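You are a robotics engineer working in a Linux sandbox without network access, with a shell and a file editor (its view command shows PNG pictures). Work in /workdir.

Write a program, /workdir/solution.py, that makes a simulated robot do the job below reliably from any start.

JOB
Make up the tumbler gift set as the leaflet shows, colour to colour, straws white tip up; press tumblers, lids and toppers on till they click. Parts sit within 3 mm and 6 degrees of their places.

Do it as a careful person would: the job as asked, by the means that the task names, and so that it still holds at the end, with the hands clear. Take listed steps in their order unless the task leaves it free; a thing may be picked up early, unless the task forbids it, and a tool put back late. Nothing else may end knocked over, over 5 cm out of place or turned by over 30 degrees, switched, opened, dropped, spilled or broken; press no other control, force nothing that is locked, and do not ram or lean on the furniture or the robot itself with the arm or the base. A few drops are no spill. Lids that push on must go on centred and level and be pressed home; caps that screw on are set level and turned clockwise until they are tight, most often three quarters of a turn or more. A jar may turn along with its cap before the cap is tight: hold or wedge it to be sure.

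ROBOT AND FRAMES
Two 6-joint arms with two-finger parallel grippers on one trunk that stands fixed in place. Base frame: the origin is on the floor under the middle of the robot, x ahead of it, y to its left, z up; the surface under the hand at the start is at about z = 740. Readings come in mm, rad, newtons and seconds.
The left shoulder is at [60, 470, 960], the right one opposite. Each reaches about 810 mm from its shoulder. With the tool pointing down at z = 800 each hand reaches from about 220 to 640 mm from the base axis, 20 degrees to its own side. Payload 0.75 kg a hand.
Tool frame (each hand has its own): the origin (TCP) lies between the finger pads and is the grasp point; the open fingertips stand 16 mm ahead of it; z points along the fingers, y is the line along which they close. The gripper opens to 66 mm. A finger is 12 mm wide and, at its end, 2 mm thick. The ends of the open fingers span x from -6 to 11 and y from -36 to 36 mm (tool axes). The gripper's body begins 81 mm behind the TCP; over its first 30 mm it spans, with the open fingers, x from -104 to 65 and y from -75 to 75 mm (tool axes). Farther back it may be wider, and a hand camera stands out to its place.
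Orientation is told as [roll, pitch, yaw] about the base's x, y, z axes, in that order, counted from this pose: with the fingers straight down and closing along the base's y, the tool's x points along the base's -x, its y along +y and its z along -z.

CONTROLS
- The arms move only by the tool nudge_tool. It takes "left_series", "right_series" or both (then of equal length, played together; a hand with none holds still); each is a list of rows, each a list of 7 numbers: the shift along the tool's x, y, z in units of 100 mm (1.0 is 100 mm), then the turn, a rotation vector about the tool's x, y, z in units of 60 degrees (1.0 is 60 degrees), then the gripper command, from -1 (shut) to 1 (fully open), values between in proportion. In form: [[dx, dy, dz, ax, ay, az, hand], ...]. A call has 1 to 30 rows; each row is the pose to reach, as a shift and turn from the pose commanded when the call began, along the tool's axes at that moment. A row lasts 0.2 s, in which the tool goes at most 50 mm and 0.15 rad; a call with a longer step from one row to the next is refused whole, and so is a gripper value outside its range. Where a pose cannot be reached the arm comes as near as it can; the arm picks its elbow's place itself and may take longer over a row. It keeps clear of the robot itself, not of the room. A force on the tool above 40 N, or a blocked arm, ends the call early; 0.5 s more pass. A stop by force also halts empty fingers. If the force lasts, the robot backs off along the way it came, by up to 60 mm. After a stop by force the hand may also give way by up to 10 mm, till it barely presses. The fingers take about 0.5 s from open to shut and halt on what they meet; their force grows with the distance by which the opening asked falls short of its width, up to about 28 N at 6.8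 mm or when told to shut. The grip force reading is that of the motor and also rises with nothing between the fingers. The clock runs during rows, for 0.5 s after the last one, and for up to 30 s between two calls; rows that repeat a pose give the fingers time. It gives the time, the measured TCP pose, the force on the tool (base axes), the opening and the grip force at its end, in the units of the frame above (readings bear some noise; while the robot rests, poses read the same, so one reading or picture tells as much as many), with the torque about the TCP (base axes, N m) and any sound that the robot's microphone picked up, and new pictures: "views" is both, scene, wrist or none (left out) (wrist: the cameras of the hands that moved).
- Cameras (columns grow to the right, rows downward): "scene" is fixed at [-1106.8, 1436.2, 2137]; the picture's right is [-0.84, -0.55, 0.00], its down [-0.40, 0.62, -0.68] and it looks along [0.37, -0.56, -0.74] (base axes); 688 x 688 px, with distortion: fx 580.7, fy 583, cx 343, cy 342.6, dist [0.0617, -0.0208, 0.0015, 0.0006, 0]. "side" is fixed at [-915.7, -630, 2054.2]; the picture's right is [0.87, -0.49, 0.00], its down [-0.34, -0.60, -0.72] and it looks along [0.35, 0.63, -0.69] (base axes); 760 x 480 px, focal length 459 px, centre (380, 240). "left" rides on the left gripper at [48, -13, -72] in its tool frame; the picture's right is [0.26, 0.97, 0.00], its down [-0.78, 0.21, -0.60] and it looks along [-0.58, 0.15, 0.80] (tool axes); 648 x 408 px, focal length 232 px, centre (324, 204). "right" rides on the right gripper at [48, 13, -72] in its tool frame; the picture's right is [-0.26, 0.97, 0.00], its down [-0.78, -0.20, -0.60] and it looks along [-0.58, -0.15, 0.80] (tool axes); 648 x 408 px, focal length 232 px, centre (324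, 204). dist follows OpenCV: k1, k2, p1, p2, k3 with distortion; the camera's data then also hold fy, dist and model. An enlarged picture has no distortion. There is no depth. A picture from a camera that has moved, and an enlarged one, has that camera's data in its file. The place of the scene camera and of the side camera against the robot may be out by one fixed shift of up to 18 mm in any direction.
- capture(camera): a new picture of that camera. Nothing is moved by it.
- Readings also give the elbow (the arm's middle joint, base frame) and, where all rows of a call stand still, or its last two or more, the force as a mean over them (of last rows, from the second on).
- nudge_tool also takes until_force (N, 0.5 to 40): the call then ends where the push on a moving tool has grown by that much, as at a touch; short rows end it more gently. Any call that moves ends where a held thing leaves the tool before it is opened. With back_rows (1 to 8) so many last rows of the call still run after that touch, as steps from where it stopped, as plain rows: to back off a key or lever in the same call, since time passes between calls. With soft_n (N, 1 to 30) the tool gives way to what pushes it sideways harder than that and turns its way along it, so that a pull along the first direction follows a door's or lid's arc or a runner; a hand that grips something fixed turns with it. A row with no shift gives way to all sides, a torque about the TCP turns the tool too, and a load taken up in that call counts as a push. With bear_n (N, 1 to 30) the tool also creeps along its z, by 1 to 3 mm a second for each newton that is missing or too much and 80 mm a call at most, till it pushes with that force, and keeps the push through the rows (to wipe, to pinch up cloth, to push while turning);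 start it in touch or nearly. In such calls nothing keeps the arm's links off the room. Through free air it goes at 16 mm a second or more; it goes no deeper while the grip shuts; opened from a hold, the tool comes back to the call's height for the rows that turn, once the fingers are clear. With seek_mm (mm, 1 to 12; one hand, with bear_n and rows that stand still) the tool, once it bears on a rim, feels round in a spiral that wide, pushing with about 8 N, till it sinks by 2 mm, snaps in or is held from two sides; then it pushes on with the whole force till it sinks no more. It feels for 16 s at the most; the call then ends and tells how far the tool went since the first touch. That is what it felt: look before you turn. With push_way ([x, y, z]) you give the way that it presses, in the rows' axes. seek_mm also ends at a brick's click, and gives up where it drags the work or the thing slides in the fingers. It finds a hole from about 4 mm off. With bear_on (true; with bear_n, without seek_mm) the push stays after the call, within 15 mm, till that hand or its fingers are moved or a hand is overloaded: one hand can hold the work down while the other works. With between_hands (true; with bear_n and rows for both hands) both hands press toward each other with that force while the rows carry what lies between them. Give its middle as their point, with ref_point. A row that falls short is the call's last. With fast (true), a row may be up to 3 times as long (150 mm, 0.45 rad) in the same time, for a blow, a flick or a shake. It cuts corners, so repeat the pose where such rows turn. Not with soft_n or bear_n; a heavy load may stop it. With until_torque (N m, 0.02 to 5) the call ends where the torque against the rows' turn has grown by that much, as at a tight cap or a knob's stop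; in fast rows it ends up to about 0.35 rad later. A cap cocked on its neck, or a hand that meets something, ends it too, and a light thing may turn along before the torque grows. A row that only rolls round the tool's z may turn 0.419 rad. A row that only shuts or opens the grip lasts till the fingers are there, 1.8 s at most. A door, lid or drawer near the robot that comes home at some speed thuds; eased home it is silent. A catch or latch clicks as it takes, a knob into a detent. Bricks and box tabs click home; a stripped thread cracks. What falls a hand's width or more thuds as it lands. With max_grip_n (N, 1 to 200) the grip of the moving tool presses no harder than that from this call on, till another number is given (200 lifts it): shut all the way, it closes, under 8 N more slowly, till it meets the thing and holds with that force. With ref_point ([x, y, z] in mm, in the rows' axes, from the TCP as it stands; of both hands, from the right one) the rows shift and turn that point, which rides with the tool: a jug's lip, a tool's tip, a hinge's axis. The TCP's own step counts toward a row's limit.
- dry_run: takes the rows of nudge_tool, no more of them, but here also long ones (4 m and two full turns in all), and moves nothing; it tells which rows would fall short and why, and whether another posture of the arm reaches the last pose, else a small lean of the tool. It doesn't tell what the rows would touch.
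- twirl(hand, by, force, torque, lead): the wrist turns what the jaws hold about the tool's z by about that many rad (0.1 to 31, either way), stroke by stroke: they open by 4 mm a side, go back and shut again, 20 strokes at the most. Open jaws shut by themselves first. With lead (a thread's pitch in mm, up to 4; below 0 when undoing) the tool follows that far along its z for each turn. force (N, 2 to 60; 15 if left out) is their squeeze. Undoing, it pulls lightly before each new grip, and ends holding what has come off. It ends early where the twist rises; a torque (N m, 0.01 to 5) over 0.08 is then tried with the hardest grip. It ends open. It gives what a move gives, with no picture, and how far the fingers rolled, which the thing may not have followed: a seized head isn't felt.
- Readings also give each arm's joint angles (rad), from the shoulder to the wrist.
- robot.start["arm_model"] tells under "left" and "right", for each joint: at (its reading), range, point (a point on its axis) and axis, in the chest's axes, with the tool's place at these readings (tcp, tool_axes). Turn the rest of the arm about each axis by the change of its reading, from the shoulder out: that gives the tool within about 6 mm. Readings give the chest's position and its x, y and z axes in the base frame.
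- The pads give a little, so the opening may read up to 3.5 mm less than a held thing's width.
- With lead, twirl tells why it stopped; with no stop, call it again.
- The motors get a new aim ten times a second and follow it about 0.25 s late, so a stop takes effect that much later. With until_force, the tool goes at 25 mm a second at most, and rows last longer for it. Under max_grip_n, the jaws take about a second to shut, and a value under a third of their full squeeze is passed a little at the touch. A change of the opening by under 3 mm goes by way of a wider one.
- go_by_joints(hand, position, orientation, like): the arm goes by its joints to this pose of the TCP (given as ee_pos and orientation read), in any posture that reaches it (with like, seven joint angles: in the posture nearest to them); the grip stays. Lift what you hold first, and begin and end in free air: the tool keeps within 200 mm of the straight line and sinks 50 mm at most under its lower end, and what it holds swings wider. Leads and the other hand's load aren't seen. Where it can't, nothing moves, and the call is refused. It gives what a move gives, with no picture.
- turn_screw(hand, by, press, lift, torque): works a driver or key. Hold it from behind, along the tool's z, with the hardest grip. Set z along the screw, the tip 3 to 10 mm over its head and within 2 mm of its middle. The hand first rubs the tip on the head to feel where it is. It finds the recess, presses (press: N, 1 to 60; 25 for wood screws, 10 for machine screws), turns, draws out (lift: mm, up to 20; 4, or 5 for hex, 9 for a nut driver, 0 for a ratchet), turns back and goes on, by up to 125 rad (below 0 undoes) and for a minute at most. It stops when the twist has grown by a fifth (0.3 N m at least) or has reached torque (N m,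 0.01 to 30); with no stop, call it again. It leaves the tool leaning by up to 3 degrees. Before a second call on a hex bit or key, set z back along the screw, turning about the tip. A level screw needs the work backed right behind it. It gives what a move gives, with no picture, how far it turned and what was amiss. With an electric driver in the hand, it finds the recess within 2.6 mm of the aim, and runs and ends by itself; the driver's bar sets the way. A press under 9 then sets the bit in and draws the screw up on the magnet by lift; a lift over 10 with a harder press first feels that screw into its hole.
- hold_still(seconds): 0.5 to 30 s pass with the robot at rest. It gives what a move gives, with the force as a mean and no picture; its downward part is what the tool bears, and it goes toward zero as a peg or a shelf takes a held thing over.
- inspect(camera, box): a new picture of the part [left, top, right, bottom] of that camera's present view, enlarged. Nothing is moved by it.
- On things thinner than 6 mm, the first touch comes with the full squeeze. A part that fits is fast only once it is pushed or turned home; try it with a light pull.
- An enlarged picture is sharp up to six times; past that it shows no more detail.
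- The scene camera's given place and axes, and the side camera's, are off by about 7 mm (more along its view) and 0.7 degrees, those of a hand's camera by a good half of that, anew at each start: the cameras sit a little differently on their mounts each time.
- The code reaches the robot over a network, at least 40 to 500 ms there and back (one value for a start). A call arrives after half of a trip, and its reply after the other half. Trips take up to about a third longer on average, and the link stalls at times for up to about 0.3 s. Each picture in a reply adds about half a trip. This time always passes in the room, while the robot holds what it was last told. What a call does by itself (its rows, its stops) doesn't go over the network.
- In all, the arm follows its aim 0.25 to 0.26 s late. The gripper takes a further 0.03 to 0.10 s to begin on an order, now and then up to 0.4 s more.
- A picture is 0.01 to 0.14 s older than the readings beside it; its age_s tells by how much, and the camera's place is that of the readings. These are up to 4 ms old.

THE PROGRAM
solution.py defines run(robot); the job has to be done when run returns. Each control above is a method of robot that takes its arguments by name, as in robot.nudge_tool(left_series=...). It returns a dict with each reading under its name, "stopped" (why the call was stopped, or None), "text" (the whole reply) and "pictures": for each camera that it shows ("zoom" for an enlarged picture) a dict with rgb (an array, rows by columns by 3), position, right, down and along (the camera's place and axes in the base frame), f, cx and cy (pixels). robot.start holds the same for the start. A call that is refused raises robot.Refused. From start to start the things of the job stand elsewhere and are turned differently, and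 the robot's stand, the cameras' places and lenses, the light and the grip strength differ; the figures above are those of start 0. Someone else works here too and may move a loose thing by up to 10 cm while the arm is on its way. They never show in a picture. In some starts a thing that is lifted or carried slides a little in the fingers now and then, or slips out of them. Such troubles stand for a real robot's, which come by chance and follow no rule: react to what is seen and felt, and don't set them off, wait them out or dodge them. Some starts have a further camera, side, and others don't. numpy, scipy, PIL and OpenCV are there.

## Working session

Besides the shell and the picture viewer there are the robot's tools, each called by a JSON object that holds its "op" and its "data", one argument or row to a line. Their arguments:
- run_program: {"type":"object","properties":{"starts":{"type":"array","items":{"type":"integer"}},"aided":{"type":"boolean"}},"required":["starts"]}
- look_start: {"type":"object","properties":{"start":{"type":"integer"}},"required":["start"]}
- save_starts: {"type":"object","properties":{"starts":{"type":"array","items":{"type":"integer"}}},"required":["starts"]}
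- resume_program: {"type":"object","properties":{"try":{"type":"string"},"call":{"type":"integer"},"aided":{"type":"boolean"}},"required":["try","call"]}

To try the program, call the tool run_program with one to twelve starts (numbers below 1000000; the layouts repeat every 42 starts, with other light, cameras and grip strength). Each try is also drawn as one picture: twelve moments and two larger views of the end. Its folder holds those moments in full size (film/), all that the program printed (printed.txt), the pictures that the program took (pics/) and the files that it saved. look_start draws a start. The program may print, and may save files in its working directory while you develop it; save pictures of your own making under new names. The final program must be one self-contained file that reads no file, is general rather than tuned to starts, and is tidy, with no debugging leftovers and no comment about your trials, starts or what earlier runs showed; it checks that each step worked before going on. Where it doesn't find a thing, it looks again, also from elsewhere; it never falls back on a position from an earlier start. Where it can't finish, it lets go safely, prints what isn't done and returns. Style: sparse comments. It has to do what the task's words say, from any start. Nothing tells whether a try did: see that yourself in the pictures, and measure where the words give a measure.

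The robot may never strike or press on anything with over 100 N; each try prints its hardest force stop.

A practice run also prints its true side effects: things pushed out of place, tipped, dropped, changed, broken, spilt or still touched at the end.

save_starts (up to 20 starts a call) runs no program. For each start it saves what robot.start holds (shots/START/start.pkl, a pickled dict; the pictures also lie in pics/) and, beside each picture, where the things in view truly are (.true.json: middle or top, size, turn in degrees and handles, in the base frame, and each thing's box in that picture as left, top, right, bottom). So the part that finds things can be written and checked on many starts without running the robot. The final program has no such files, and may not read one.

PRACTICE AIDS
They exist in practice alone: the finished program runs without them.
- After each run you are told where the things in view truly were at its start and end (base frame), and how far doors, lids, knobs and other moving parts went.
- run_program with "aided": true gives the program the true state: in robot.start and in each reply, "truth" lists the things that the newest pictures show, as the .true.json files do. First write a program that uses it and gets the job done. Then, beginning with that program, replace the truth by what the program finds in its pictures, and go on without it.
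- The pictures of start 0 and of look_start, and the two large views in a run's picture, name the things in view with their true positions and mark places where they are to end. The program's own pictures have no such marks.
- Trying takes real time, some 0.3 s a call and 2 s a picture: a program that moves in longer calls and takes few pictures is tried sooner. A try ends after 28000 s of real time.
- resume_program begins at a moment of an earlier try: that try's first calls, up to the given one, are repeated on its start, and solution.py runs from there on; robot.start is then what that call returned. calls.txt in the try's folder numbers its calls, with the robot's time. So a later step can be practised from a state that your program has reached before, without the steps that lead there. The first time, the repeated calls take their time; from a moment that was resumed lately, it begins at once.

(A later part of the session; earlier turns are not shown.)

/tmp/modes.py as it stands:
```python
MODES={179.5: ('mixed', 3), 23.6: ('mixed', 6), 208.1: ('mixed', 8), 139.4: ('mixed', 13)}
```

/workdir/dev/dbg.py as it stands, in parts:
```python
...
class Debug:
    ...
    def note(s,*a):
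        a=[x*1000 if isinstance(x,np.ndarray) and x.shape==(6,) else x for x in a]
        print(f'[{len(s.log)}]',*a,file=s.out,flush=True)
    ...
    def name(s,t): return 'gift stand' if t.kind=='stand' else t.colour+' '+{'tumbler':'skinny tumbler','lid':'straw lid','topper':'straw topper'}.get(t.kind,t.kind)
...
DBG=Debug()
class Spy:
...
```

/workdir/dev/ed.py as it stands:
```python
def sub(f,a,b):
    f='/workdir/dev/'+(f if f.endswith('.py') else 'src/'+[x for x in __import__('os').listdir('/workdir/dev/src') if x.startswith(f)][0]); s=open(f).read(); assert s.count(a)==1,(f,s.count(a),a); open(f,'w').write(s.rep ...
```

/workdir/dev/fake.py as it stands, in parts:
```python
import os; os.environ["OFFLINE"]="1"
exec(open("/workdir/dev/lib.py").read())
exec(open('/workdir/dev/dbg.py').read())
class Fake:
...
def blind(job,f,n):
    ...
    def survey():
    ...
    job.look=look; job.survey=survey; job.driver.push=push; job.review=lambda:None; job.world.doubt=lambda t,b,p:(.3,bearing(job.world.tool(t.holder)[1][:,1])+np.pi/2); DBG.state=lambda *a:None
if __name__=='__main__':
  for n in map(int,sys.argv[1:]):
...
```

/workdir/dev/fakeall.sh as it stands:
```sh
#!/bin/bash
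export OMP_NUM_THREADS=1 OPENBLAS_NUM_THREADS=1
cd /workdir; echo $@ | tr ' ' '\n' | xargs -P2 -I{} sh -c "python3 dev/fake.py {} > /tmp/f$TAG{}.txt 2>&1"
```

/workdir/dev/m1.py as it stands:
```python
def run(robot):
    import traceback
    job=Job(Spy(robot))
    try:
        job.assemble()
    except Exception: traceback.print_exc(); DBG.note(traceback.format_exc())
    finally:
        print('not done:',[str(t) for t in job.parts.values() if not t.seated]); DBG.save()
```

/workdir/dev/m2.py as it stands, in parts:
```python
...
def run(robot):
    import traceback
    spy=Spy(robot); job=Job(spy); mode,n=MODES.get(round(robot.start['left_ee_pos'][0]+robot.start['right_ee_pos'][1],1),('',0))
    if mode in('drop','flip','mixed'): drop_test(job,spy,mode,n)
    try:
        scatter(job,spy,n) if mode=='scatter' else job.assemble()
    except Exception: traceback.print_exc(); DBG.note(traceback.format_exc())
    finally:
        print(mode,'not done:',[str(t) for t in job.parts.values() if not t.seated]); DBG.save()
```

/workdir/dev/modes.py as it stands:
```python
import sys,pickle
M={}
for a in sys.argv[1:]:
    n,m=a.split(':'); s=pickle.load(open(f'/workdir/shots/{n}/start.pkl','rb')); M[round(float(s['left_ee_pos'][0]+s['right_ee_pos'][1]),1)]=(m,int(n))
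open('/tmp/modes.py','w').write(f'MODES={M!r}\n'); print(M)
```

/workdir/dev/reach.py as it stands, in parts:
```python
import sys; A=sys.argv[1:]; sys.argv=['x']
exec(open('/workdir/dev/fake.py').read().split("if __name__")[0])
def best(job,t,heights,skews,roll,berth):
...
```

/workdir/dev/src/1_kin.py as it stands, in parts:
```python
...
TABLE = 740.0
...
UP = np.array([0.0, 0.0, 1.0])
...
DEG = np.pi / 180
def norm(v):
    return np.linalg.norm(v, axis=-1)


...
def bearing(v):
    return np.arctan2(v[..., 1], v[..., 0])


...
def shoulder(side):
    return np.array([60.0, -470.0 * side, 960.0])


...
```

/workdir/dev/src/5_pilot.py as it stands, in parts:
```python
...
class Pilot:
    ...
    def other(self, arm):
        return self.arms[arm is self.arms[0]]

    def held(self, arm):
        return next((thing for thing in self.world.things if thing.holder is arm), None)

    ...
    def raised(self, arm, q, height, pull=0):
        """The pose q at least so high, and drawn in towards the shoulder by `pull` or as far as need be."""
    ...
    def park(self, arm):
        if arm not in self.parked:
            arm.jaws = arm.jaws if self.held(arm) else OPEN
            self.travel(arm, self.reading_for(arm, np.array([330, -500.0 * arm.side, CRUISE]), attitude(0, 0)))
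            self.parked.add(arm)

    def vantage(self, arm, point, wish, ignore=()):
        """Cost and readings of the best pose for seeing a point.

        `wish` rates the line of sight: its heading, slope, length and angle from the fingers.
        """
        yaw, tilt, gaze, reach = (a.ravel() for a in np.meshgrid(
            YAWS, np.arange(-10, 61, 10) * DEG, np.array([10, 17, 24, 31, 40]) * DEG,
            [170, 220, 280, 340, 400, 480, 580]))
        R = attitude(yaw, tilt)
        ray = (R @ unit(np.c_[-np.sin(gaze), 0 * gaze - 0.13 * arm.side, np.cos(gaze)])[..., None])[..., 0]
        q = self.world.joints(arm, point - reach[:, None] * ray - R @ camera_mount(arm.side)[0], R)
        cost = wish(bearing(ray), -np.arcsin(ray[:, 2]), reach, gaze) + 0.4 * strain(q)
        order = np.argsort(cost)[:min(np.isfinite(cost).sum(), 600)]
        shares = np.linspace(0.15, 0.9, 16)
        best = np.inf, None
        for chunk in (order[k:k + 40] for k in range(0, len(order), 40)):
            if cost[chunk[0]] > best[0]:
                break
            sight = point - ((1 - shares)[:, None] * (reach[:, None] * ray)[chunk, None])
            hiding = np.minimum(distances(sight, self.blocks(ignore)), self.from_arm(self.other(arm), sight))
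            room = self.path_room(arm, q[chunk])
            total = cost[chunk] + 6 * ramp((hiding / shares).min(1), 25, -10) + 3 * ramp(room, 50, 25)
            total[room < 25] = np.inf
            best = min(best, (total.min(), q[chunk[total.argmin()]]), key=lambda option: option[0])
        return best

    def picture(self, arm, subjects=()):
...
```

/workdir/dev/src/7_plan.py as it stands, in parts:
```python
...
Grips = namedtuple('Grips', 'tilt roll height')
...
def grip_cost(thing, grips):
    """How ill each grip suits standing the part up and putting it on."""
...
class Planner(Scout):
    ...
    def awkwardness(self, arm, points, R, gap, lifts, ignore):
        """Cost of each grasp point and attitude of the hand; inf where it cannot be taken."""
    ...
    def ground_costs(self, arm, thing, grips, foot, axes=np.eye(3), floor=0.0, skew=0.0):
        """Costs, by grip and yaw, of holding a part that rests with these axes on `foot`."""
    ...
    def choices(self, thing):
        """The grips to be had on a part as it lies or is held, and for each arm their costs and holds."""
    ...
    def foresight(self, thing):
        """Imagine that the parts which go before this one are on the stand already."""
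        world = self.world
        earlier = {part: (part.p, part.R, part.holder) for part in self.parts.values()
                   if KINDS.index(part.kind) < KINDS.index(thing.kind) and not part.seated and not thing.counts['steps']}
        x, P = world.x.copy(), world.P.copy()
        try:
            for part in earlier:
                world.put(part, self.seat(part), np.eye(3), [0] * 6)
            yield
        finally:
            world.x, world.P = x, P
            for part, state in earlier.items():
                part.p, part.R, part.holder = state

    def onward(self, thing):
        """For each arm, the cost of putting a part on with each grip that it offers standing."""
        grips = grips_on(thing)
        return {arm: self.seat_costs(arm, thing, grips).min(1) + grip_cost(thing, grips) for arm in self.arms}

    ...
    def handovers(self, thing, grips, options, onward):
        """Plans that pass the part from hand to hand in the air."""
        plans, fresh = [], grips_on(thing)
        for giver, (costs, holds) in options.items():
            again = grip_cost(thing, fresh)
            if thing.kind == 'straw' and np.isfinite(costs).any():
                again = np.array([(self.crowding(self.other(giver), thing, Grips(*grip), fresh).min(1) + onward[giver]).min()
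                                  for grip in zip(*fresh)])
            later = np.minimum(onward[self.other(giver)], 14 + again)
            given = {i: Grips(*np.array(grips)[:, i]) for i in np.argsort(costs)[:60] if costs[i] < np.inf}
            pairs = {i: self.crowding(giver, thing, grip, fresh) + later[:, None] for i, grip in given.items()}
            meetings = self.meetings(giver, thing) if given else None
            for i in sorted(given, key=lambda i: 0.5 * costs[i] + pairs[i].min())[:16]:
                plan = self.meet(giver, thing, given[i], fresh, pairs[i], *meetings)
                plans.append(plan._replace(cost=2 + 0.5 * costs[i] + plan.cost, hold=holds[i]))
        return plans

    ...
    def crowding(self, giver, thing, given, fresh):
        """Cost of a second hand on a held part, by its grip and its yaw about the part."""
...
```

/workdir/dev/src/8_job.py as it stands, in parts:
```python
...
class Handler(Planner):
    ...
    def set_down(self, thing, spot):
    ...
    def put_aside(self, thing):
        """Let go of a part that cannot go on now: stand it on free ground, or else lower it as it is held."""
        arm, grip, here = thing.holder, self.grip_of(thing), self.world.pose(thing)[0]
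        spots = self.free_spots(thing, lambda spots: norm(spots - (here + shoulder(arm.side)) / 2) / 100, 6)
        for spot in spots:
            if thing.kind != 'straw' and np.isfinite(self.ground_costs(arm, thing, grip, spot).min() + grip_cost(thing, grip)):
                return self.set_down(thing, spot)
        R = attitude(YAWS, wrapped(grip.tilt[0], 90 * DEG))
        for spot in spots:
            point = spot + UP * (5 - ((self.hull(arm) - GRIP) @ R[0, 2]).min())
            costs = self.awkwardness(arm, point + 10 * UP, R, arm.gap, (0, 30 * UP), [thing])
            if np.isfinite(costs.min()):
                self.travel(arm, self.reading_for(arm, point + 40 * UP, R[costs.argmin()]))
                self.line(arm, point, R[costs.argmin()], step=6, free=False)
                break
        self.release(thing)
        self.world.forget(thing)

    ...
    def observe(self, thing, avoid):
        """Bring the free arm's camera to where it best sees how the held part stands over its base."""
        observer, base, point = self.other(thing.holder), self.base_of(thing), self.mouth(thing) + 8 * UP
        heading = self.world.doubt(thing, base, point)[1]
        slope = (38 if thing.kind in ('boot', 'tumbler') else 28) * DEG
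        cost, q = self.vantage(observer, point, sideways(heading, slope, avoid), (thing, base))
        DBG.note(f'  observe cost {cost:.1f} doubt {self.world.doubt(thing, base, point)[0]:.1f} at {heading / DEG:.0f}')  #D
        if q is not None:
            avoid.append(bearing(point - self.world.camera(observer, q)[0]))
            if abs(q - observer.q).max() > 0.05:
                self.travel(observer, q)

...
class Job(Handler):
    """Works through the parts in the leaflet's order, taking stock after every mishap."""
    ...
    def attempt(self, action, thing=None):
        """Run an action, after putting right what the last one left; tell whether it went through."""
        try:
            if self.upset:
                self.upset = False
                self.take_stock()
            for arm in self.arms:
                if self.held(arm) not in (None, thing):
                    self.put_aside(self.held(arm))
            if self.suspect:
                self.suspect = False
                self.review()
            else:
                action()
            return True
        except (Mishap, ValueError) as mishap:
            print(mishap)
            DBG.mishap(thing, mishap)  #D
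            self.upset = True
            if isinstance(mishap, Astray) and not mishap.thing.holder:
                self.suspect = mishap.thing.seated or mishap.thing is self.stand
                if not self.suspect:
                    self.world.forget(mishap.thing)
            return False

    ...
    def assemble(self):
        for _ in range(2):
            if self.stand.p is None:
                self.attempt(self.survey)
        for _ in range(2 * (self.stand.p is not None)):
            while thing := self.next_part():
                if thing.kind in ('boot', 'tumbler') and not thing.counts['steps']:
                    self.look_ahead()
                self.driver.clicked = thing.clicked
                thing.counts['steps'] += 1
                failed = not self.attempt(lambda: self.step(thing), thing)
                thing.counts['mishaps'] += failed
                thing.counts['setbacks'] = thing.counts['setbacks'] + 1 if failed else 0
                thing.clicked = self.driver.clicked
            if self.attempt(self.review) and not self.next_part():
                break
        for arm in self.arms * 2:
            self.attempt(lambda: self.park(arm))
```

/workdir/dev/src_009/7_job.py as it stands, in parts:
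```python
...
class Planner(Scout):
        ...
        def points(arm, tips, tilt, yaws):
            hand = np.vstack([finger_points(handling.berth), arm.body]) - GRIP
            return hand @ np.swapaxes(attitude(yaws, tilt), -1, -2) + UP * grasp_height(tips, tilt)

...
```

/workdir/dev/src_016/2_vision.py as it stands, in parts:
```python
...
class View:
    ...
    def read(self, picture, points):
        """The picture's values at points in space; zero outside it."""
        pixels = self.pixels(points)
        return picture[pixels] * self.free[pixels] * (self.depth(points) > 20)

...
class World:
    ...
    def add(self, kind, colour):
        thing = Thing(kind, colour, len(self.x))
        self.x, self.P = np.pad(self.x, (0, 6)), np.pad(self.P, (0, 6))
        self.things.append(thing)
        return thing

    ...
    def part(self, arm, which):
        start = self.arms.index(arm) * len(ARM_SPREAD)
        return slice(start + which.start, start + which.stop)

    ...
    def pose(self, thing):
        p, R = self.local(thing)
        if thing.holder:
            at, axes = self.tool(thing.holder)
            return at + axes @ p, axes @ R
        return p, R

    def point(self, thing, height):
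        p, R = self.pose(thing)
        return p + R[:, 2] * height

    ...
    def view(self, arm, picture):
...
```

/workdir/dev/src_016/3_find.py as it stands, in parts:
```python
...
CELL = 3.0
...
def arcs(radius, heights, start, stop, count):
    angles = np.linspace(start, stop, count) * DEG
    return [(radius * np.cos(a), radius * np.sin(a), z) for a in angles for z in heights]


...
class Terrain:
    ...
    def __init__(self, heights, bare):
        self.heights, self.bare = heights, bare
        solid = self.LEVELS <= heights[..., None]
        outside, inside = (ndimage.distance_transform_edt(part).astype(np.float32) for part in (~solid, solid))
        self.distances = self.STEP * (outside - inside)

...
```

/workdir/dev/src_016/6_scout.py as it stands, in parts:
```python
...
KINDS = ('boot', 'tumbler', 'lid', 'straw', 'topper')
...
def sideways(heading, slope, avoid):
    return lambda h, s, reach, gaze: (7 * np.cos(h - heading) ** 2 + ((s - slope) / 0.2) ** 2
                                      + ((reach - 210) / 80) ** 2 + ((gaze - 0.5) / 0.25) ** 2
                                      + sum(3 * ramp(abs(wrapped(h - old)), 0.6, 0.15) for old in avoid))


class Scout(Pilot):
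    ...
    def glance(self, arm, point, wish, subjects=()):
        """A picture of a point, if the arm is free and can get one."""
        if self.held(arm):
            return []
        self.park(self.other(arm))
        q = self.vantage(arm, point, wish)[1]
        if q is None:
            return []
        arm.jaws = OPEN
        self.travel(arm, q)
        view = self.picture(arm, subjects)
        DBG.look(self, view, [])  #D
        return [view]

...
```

```bash
cd /workdir; export OMP_NUM_THREADS=1 OPENBLAS_NUM_THREADS=1; time dev/fakeall.sh 0 3 6 8 25 27; grep -e MISHAP -e END -e LIMIT -e Error /tmp/f0.txt /tmp/f3.txt /tmp/f6.txt /tmp/f8.txt /tmp/f25.txt /tmp/f27.txt; ls runs | awk -F_ '{a[$1]=a[$1]" "$2} END{for(k in a) print k,a[k]}' | sort | sed 's/start//g'
```

```text
/tmp/f0.txt:END 0 444 769 45 []
/tmp/f3.txt:END 3 428 724 47 []
/tmp/f6.txt:END 6 425 713 40 []
/tmp/f8.txt:END 8 439 738 76 []
/tmp/f25.txt:END 25 402 665 31 []
/tmp/f27.txt:END 27 445 737 45 []
003  0
004  3 8
005  3
006  3
007  4
008  11 2 20 23 25 26 28 9
009  11 2 4 9
010  0 1 23 7
011  12 17 2 5
012  13 3 6 8
013  12 14 15 25 26 27 29 4
014  1 10 11 12 2 5 7 9
015  17 22 23 28
016  0 16 18 19 20 21 24 26
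real	2m43.040s
user	4m44.520s
sys	0m0.902s
```

```bash
cd /workdir; export OMP_NUM_THREADS=1 OPENBLAS_NUM_THREADS=1; time FALL=1 TAG=F dev/fakeall.sh 0 3 6 8; grep -e MISHAP -e END -e LIMIT -e Error /tmp/fF0.txt /tmp/fF3.txt /tmp/fF6.txt /tmp/fF8.txt | cut -c1-160
```

```text
/tmp/fF0.txt:[254] MISHAP teal straw: the teal straw is out of reach
/tmp/fF0.txt:[257] MISHAP teal straw: the teal straw is out of reach
/tmp/fF0.txt:[259] MISHAP teal straw: the teal straw is out of reach
/tmp/fF0.txt:[261] MISHAP teal straw: the teal straw is out of reach
/tmp/fF0.txt:[263] MISHAP teal straw: the teal straw is out of reach
/tmp/fF0.txt:[265] MISHAP teal straw: the teal straw is out of reach
/tmp/fF0.txt:[267] MISHAP teal straw: the teal straw is out of reach
/tmp/fF0.txt:[269] MISHAP teal straw: the teal straw is out of reach
/tmp/fF0.txt:[271] MISHAP teal straw: the teal straw is out of reach
/tmp/fF0.txt:END 0 548 994 197 ['teal straw', 'teal topper']
/tmp/fF3.txt:[241] MISHAP teal straw: the teal straw is out of reach
/tmp/fF3.txt:[244] MISHAP teal straw: the teal straw is out of reach
/tmp/fF3.txt:[246] MISHAP teal straw: the teal straw is out of reach
/tmp/fF3.txt:[248] MISHAP teal straw: the teal straw is out of reach
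/tmp/fF3.txt:[250] MISHAP teal straw: the teal straw is out of reach
/tmp/fF3.txt:[252] MISHAP teal straw: the teal straw is out of reach
/tmp/fF3.txt:[254] MISHAP teal straw: the teal straw is out of reach
/tmp/fF3.txt:[256] MISHAP teal straw: the teal straw is out of reach
/tmp/fF3.txt:[258] MISHAP teal straw: the teal straw is out of reach
/tmp/fF3.txt:END 3 525 946 241 ['teal straw', 'teal topper']
/tmp/fF6.txt:END 6 549 979 257 []
/tmp/fF8.txt:[262] MISHAP purple topper: the purple topper is out of reach
/tmp/fF8.txt:[265] MISHAP purple topper: the purple topper is out of reach
/tmp/fF8.txt:[267] MISHAP purple topper: the purple topper is out of reach
/tmp/fF8.txt:[269] MISHAP purple topper: the purple topper is out of reach
/tmp/fF8.txt:[271] MISHAP purple topper: the purple topper is out of reach
/tmp/fF8.txt:[273] MISHAP purple topper: the purple topper is out of reach
/tmp/fF8.txt:[275] MISHAP purple topper: the purple topper is out of reach
/tmp/fF8.txt:[277] MISHAP purple topper: the purple topper is out of reach
/tmp/fF8.txt:[279] MISHAP purple topper: the purple topper is out of reach
/tmp/fF8.txt:END 8 529 943 266 ['purple topper']
real	8m27.205s
user	15m51.811s
sys	0m2.117s
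```

```bash
cd /workdir; export OMP_NUM_THREADS=1 OPENBLAS_NUM_THREADS=1; cat > /tmp/a.py <<'E'
import sys,os
os.environ['FALL']='1'
src=open('/workdir/dev/fake.py').read().split("if __name__")[0]
if len(sys.argv)>1: src=src.replace('exec(open("/workdir/dev/lib.py").read())','exec(open("/workdir/dev/lib.py").read().replace("dev/src/","dev/src_016/"))')
exec(src)
for n,kind,col in ((0,'straw','teal'),(3,'straw','teal'),(8,'topper','purple')):
    f=Fake(n); job=Job(Spy(f)); blind(job,f,n); job.survey(); t=job.parts[kind,col]; w=job.world
    print(n,t,w.point(t,t.height/2),w.pose(t)[1][:,2],'stand',w.pose(job.stand)[0],bearing(w.pose(job.stand)[1][:,0])/DEG)
    print(' now',[c.min() for c,_ in job.choices(t)[1].values()])
    with job.foresight(t): print(' later',[c.min() for c,_ in job.choices(t)[1].values()])
E
python3 /tmp/a.py & python3 /tmp/a.py old > /tmp/old.txt; wait; cat /tmp/old.txt; sed -n '/\[24[0-9]\]/p;/\[25[0-4]\]/p' /tmp/fF0.txt | cut -c1-150 | head -20
```

```text
0 teal straw [606.   78.  746.1] [1.  0.2 0. ] stand [481. 200. 740.] -90.0
 now [np.float64(11.685938856212776), np.float64(inf)]
 later [np.float64(inf), np.float64(inf)]
3 teal straw [576.   42.  746.1] [-1.  -0.1  0. ] stand [457.  118.5 740. ] 85.0
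 now [np.float64(7.381226522978016), np.float64(inf)]
 later [np.float64(inf), np.float64(inf)]
8 purple topper [581.  48. 752.] [-0.7  0.7  0. ] stand [489.   94.8 740. ] -92.0
 now [np.float64(11.31798270119754), np.float64(inf)]
 later [np.float64(inf), np.float64(inf)]
0 teal straw [606.   78.  746.1] [1.  0.2 0. ] stand [481. 200. 740.] -90.0
 now [np.float64(10.321295657928204), np.float64(inf)]
 later [np.float64(inf), np.float64(inf)]
3 teal straw [576.   42.  746.1] [-1.  -0.1  0. ] stand [457.  118.5 740. ] 85.0
 now [np.float64(6.999943384815513), np.float64(inf)]
 later [np.float64(inf), np.float64(inf)]
8 purple topper [581.  48. 752.] [-0.7  0.7  0. ] stand [489.   94.8 740. ] -92.0
 now [np.float64(10.94403605704073), np.float64(inf)]
 later [np.float64(inf), np.float64(inf)]
[240]   travel left lift 150 pull 0 spare 2 ends [25.5  9.9]
[242]   servo [-0.1  0.  -0.2]
[243]   servo [-0.1  0.  -0.2]
[244]   gap 8.0 ('F', [0, 0, 0], 0)
[245]   held cost 5.4 tilt 70 h 152 None None None
[245]   travel left lift 180 pull 160 spare 3 ends [12.6 26. ]
[247]   observe cost 7.7 doubt 0.3 at 220
[247]   travel right lift 0 pull 0 spare 32 ends [60.  56.3]
[250]   servo [-0.  0.  0.]
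[254] home? purple straw aside 0.0 high 0.0 lean 0.0 False [ 0.   0.  82.5]
[254] MISHAP teal straw: the teal straw is out of reach
```

```bash
cd /workdir; export OMP_NUM_THREADS=1 OPENBLAS_NUM_THREADS=1; grep -v '#D$' -n dev/src/*.py | awk -F: '{l=$0; sub(/^[^:]*:[^:]*:/,"",l); if (length(l)>120) print $1":"$2":"length(l)":"l}' | sed 's/dev.src.//'
```

```text
3_find.py:6:124:GROUND = np.stack(np.meshgrid(np.arange(252, 828, CELL), np.arange(-660, 780, CELL), TABLE + 2, indexing='ij'), -1)[:, :, 0]
3_find.py:15:121:    return {'paint': arcs(radius, [foot + 3], -60, 60, 5) + arcs(radius - 3, [top], 90, 270, 5) + [(radius / 2, 0, top)],
3_find.py:52:121:    likely = view.read(np.maximum(cv2.dilate(paint, np.ones((9, 9))), (kind == 'ring') * pictures['wood']), middle) > 0.3
6_scout.py:102:121:        free = sorted((arm for arm in self.arms if not self.held(arm)), key=lambda arm: norm(point - shoulder(arm.side)))
6_scout.py:136:122:        shown = (share > 0.6) & (np.minimum(*(norm(voxels[:, :, :1, :2] - shoulder(side)[:2]) for side in (-1, 1))) < 740)
7_plan.py:123:121:        cost[fit] += self.awkwardness(arm, (points + raised[..., None] * UP)[fit], R[fit], berth, (0, 50 * UP), (thing,))
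7_plan.py:169:121:                   if KINDS.index(part.kind) < KINDS.index(thing.kind) and not part.seated and not thing.counts['steps']}
7_plan.py:220:125:            return sum(np.maximum(norm((spots - shoulder(arm.side))[:, :2]) - 530, 0) ** 2 for arm in (first, second)) / 3000
7_plan.py:236:125:                again = np.array([(self.crowding(self.other(giver), thing, Grips(*grip), fresh).min(1) + onward[giver]).min()
8_job.py:131:127:            if thing.kind != 'straw' and np.isfinite(self.ground_costs(arm, thing, grip, spot).min() + grip_cost(thing, grip)):
```

```bash
cd /workdir; export OMP_NUM_THREADS=1 OPENBLAS_NUM_THREADS=1; cat > /tmp/e.py <<'E'
exec(open('/workdir/dev/ed.py').read())
sub('3','''GROUND = np.stack(np.meshgrid(np.arange(252, 828, CELL), np.arange(-660, 780, CELL), TABLE + 2, indexing='ij'), -1)[:, :, 0]
''','''GROUND = np.array([[(x, y, TABLE + 2) for y in np.arange(-660, 780, CELL)] for x in np.arange(252, 828, CELL)])
''')
sub('3','''    return {'paint': arcs(radius, [foot + 3], -60, 60, 5) + arcs(radius - 3, [top], 90, 270, 5) + [(radius / 2, 0, top)],
            'other': arcs(radius + 3.5, [foot - 1], -80, 80, 5) + arcs(radius + 3.5, [top], 100, 260, 5)}
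''','''    inside = arcs(radius, [foot + 3], -60, 60, 5) + arcs(radius - 3, [top], 90, 270, 5) + [(radius / 2, 0, top)]
    outside = arcs(radius + 3.5, [foot - 1], -80, 80, 5) + arcs(radius + 3.5, [top], 100, 260, 5)
    return {'paint': inside, 'other': outside}
''')
sub('3','''    likely = view.read(np.maximum(cv2.dilate(paint, np.ones((9, 9))), (kind == 'ring') * pictures['wood']), middle) > 0.3
''','''    hints = np.maximum(cv2.dilate(paint, np.ones((9, 9))), (kind == 'ring') * pictures['wood'])
    likely = view.read(hints, middle) > 0.3
''')
sub('6','''        free = sorted((arm for arm in self.arms if not self.held(arm)), key=lambda arm: norm(point - shoulder(arm.side)))
''','''        free = [arm for arm in self.arms if not self.held(arm)]
        free.sort(key=lambda arm: norm(point - shoulder(arm.side)))
''')
sub('6','''        shown = (share > 0.6) & (np.minimum(*(norm(voxels[:, :, :1, :2] - shoulder(side)[:2]) for side in (-1, 1))) < 740)
''','''        reach = np.minimum(*(norm(voxels[:, :, :1, :2] - shoulder(side)[:2]) for side in (-1, 1)))
        shown = (share > 0.6) & (reach < 740)
''')
sub('7','''        cost[fit] += self.awkwardness(arm, (points + raised[..., None] * UP)[fit], R[fit], berth, (0, 50 * UP), (thing,))
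''','''        points = points + raised[..., None] * UP
        cost[fit] += self.awkwardness(arm, points[fit], R[fit], berth, (0, 50 * UP), (thing,))
''')
sub('7','''        earlier = {part: (part.p, part.R, part.holder) for part in self.parts.values()
                   if KINDS.index(part.kind) < KINDS.index(thing.kind) and not part.seated and not thing.counts['steps']}
''','''        kinds = () if thing.counts['steps'] else KINDS[:KINDS.index(thing.kind)]
        earlier = {part: (part.p, part.R, part.holder) for part in self.parts.values()
                   if part.kind in kinds and not part.seated}
''')
sub('7','''            return sum(np.maximum(norm((spots - shoulder(arm.side))[:, :2]) - 530, 0) ** 2 for arm in (first, second)) / 3000
''','''            reaches = [norm((spots - shoulder(arm.side))[:, :2]) for arm in (first, second)]
            return sum(np.maximum(reach - 530, 0) ** 2 for reach in reaches) / 3000
''')
sub('7','''            again = grip_cost(thing, fresh)
            if thing.kind == 'straw' and np.isfinite(costs).any():
                again = np.array([(self.crowding(self.other(giver), thing, Grips(*grip), fresh).min(1) + onward[giver]).min()
                                  for grip in zip(*fresh)])
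            later = np.minimum(onward[self.other(giver)], 14 + again)
''','''            taker, again = self.other(giver), grip_cost(thing, fresh)
            if thing.kind == 'straw' and np.isfinite(costs).any():
                again = np.array([(self.crowding(taker, thing, Grips(*grip), fresh).min(1) + onward[giver]).min()
                                  for grip in zip(*fresh)])
            later = np.minimum(onward[taker], 14 + again)
''')
sub('8','''        for spot in spots:
            if thing.kind != 'straw' and np.isfinite(self.ground_costs(arm, thing, grip, spot).min() + grip_cost(thing, grip)):
                return self.set_down(thing, spot)
''','''        if thing.kind != 'straw' and np.isfinite(grip_cost(thing, grip)):
            for spot in spots:
                if np.isfinite(self.ground_costs(arm, thing, grip, spot).min()):
                    return self.set_down(thing, spot)
''')
sub('8','''        except (Mishap, ValueError) as mishap:
''','''        except Exception as mishap:
''')
sub('8','''        for arm in self.arms * 2:
            self.attempt(lambda: self.park(arm))
''','''
    def withdraw(self):
        """Put down whatever is still held, and take both hands clear."""
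        for arm in self.arms * 3:
            self.attempt(lambda: self.park(arm))


def run(robot):
    job = Job(robot)
    job.assemble()
    job.withdraw()
    missing = [str(thing) for thing in job.parts.values() if not thing.seated]
    print(f'Not done; not in place: {", ".join(missing)}.' if missing else 'The gift set is made up.')
''')
sub('m1.py','job.assemble()','job.assemble(); job.withdraw()')
sub('m2.py',"else job.assemble()","else job.assemble(); job.withdraw()")
sub('fake.py',"job.assemble()","job.assemble(); job.withdraw()")
E
python3 /tmp/e.py
cat > dev/final.sh <<'E'
#!/bin/bash
cd /workdir; cat dev/src/*.py | grep -v '#D$' | python3 -c "
import sys,re
s=re.sub(r'\n{4,}','\n\n\n',sys.stdin.read()).rstrip()+'\n'; open('${1:-solution.py}','w').write(s)"; python3 dev/lint.py ${1:-solution.py}
E
chmod +x dev/final.sh
cat > dev/lint.py <<'E'
import ast,sys,builtins,collections,re
src=open(sys.argv[1]).read(); tree=ast.parse(src)
names=collections.Counter(n.id for n in ast.walk(tree) if isinstance(n,ast.Name) and isinstance(n.ctx,ast.Load))
attrs=collections.Counter(n.attr for n in ast.walk(tree) if isinstance(n,ast.Attribute) and isinstance(n.ctx,ast.Load))
top=set(dir(builtins))
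for n in tree.body:
    if isinstance(n,(ast.Import,ast.ImportFrom)): new=[a.asname or a.name for a in n.names]
    elif isinstance(n,(ast.FunctionDef,ast.ClassDef)): new=[n.name]
    elif isinstance(n,ast.Assign): new=[x.id for t in n.targets for x in ast.walk(t) if isinstance(x,ast.Name)]
    else: new=[]
    for x in new:
        if x in top: print('redefined',x)
        top.add(x)
        if not names[x] and x!='run': print('unused',x)
for c in [n for n in tree.body if isinstance(n,ast.ClassDef)]:
    for f in c.body:
        if isinstance(f,ast.FunctionDef) and not attrs[f.name] and not f.name.startswith('__'): print('unused method',c.name,f.name)
for n in ast.walk(tree):
    if isinstance(n,ast.Attribute) and isinstance(n.ctx,ast.Store) and not attrs[n.attr]: print('attr never read',n.attr,n.lineno)
fs=[n for n in tree.body if isinstance(n,ast.FunctionDef)]+[f for c in tree.body if isinstance(c,ast.ClassDef) for f in c.body if isinstance(f,ast.FunctionDef)]
for f in fs:
    st={n.id for n in ast.walk(f) if isinstance(n,ast.Name) and isinstance(n.ctx,ast.Store)}|{n.arg for n in ast.walk(f) if isinstance(n,ast.arg)}|{n.name for n in ast.walk(f) if isinstance(n,(ast.FunctionDef,ast.ExceptHandler)) and n is not f and n.name}
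    ld={n.id for n in ast.walk(f) if isinstance(n,ast.Name) and isinstance(n.ctx,ast.Load)}
    if ld-st-top: print('undefined',f.name,ld-st-top)
    if st-ld-{'_','self','cls'}: print('unused local',f.name,st-ld-{'_','self','cls'})
for i,l in enumerate(src.split('\n')):
    if len(l)>120 or l!=l.rstrip() or 'DBG' in l: print('line',i+1,l)
print(len(src.split('\n')),'lines')
E
dev/final.sh /tmp/final.py
```

```text
attr never read heights 996
unused local carved {'total'}
unused local observe {'cost'}
2431 lines
```

```bash
cd /workdir; export OMP_NUM_THREADS=1 OPENBLAS_NUM_THREADS=1; cat > /tmp/e.py <<'E'
exec(open('/workdir/dev/ed.py').read())
sub('3','''        self.heights, self.bare = heights, bare
''','''        self.bare = bare
''')
sub('8','''        cost, q = self.vantage(observer, point, sideways(heading, slope, avoid), (thing, base))
        DBG.note(f'  observe cost {cost:.1f} doubt''','''        q = self.vantage(observer, point, sideways(heading, slope, avoid), (thing, base))
        DBG.note(f'  observe doubt''')
sub('6','''        q = self.vantage(arm, point, wish)[1]
''','''        q = self.vantage(arm, point, wish)
''')
sub('5','''"""Cost and readings of the best pose for seeing a point.''','''"""The readings of the best pose for seeing a point, or None.''')
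sub('5','''key=lambda option: option[0])
        return best
''','''key=lambda option: option[0])
        return best[1]
''')
E
python3 /tmp/e.py; grep -n "vantage(" dev/src/* dev/m2.py dev/fake.py; dev/final.sh /tmp/final.py; dev/fakeall.sh 0 3;  grep -e MISHAP -e END -e LIMIT -e Error /tmp/f0.txt /tmp/f3.txt; python3 dev/modes.py 3:mixed 6:mixed 8:mixed; dev/build.sh /tmp/modes.py dev/m2.py; cp -r dev/src dev/src_017; cat dev/mem.py | head -30
```

```text
dev/src/5_pilot.py:152:    def vantage(self, arm, point, wish, ignore=()):
dev/src/6_scout.py:41:        q = self.vantage(arm, point, wish)
dev/src/8_job.py:167:        q = self.vantage(observer, point, sideways(heading, slope, avoid), (thing, base))
unused local carved {'total'}
2431 lines
/tmp/f0.txt:END 0 444 769 50 []
/tmp/f3.txt:END 3 428 724 54 []
{179.5: ('mixed', 3), 23.6: ('mixed', 6), 208.1: ('mixed', 8)}
import sys,resource,os
run,N=sys.argv[1],int(sys.argv[2]); sys.argv=['x']; os.environ['OFFLINE']='1'
exec(open('/workdir/dev/rep.py').read().split("if __name__")[0])
exec(open('/workdir/dev/dbg.py').read())
r=Run(run); r.D=r.looks=None
class Done(BaseException): pass
class Replay:
    class Refused(Exception): pass
    def __init__(s): s.start=pickle.load(open(f'/workdir/shots/{run.split("_")[1]}/start.pkl','rb')); s.n=0
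    def __getattr__(s,name):
        def f(**k):
            nm,kk,o=r.log[s.n]; s.n+=1
            if nm!=name or s.n>N: print('stop at',s.n,nm,name); raise Done
            o=dict(o)
            if o['pictures']: o['pictures']={next(iter(o['pictures'])):r.pic(s.n)}
            if s.n%40==0: rss(s.n)
            return o
        return f
DBG.note=DBG.force=lambda *a:None; DBG.look=DBG.servo=DBG.state=DBG.looked=lambda *a:None; DBG.aided=False
def wrap(c,m):
    g=getattr(c,m)
    def h(*a,**k):
        o=g(*a,**k); rss(m); return o
    setattr(c,m,h)
for c,m in((Scout,'sweep'),(Scout,'place_stand'),(Scout,'identify'),(Terrain,'carved'),(Job,'look_ahead'),(Scout,'sightings'),(Planner,'handovers')): wrap(c,m)
rss('start'); job=Job(Replay()); rss('job')
try: job.assemble()
except Done: pass
rss('end')
```

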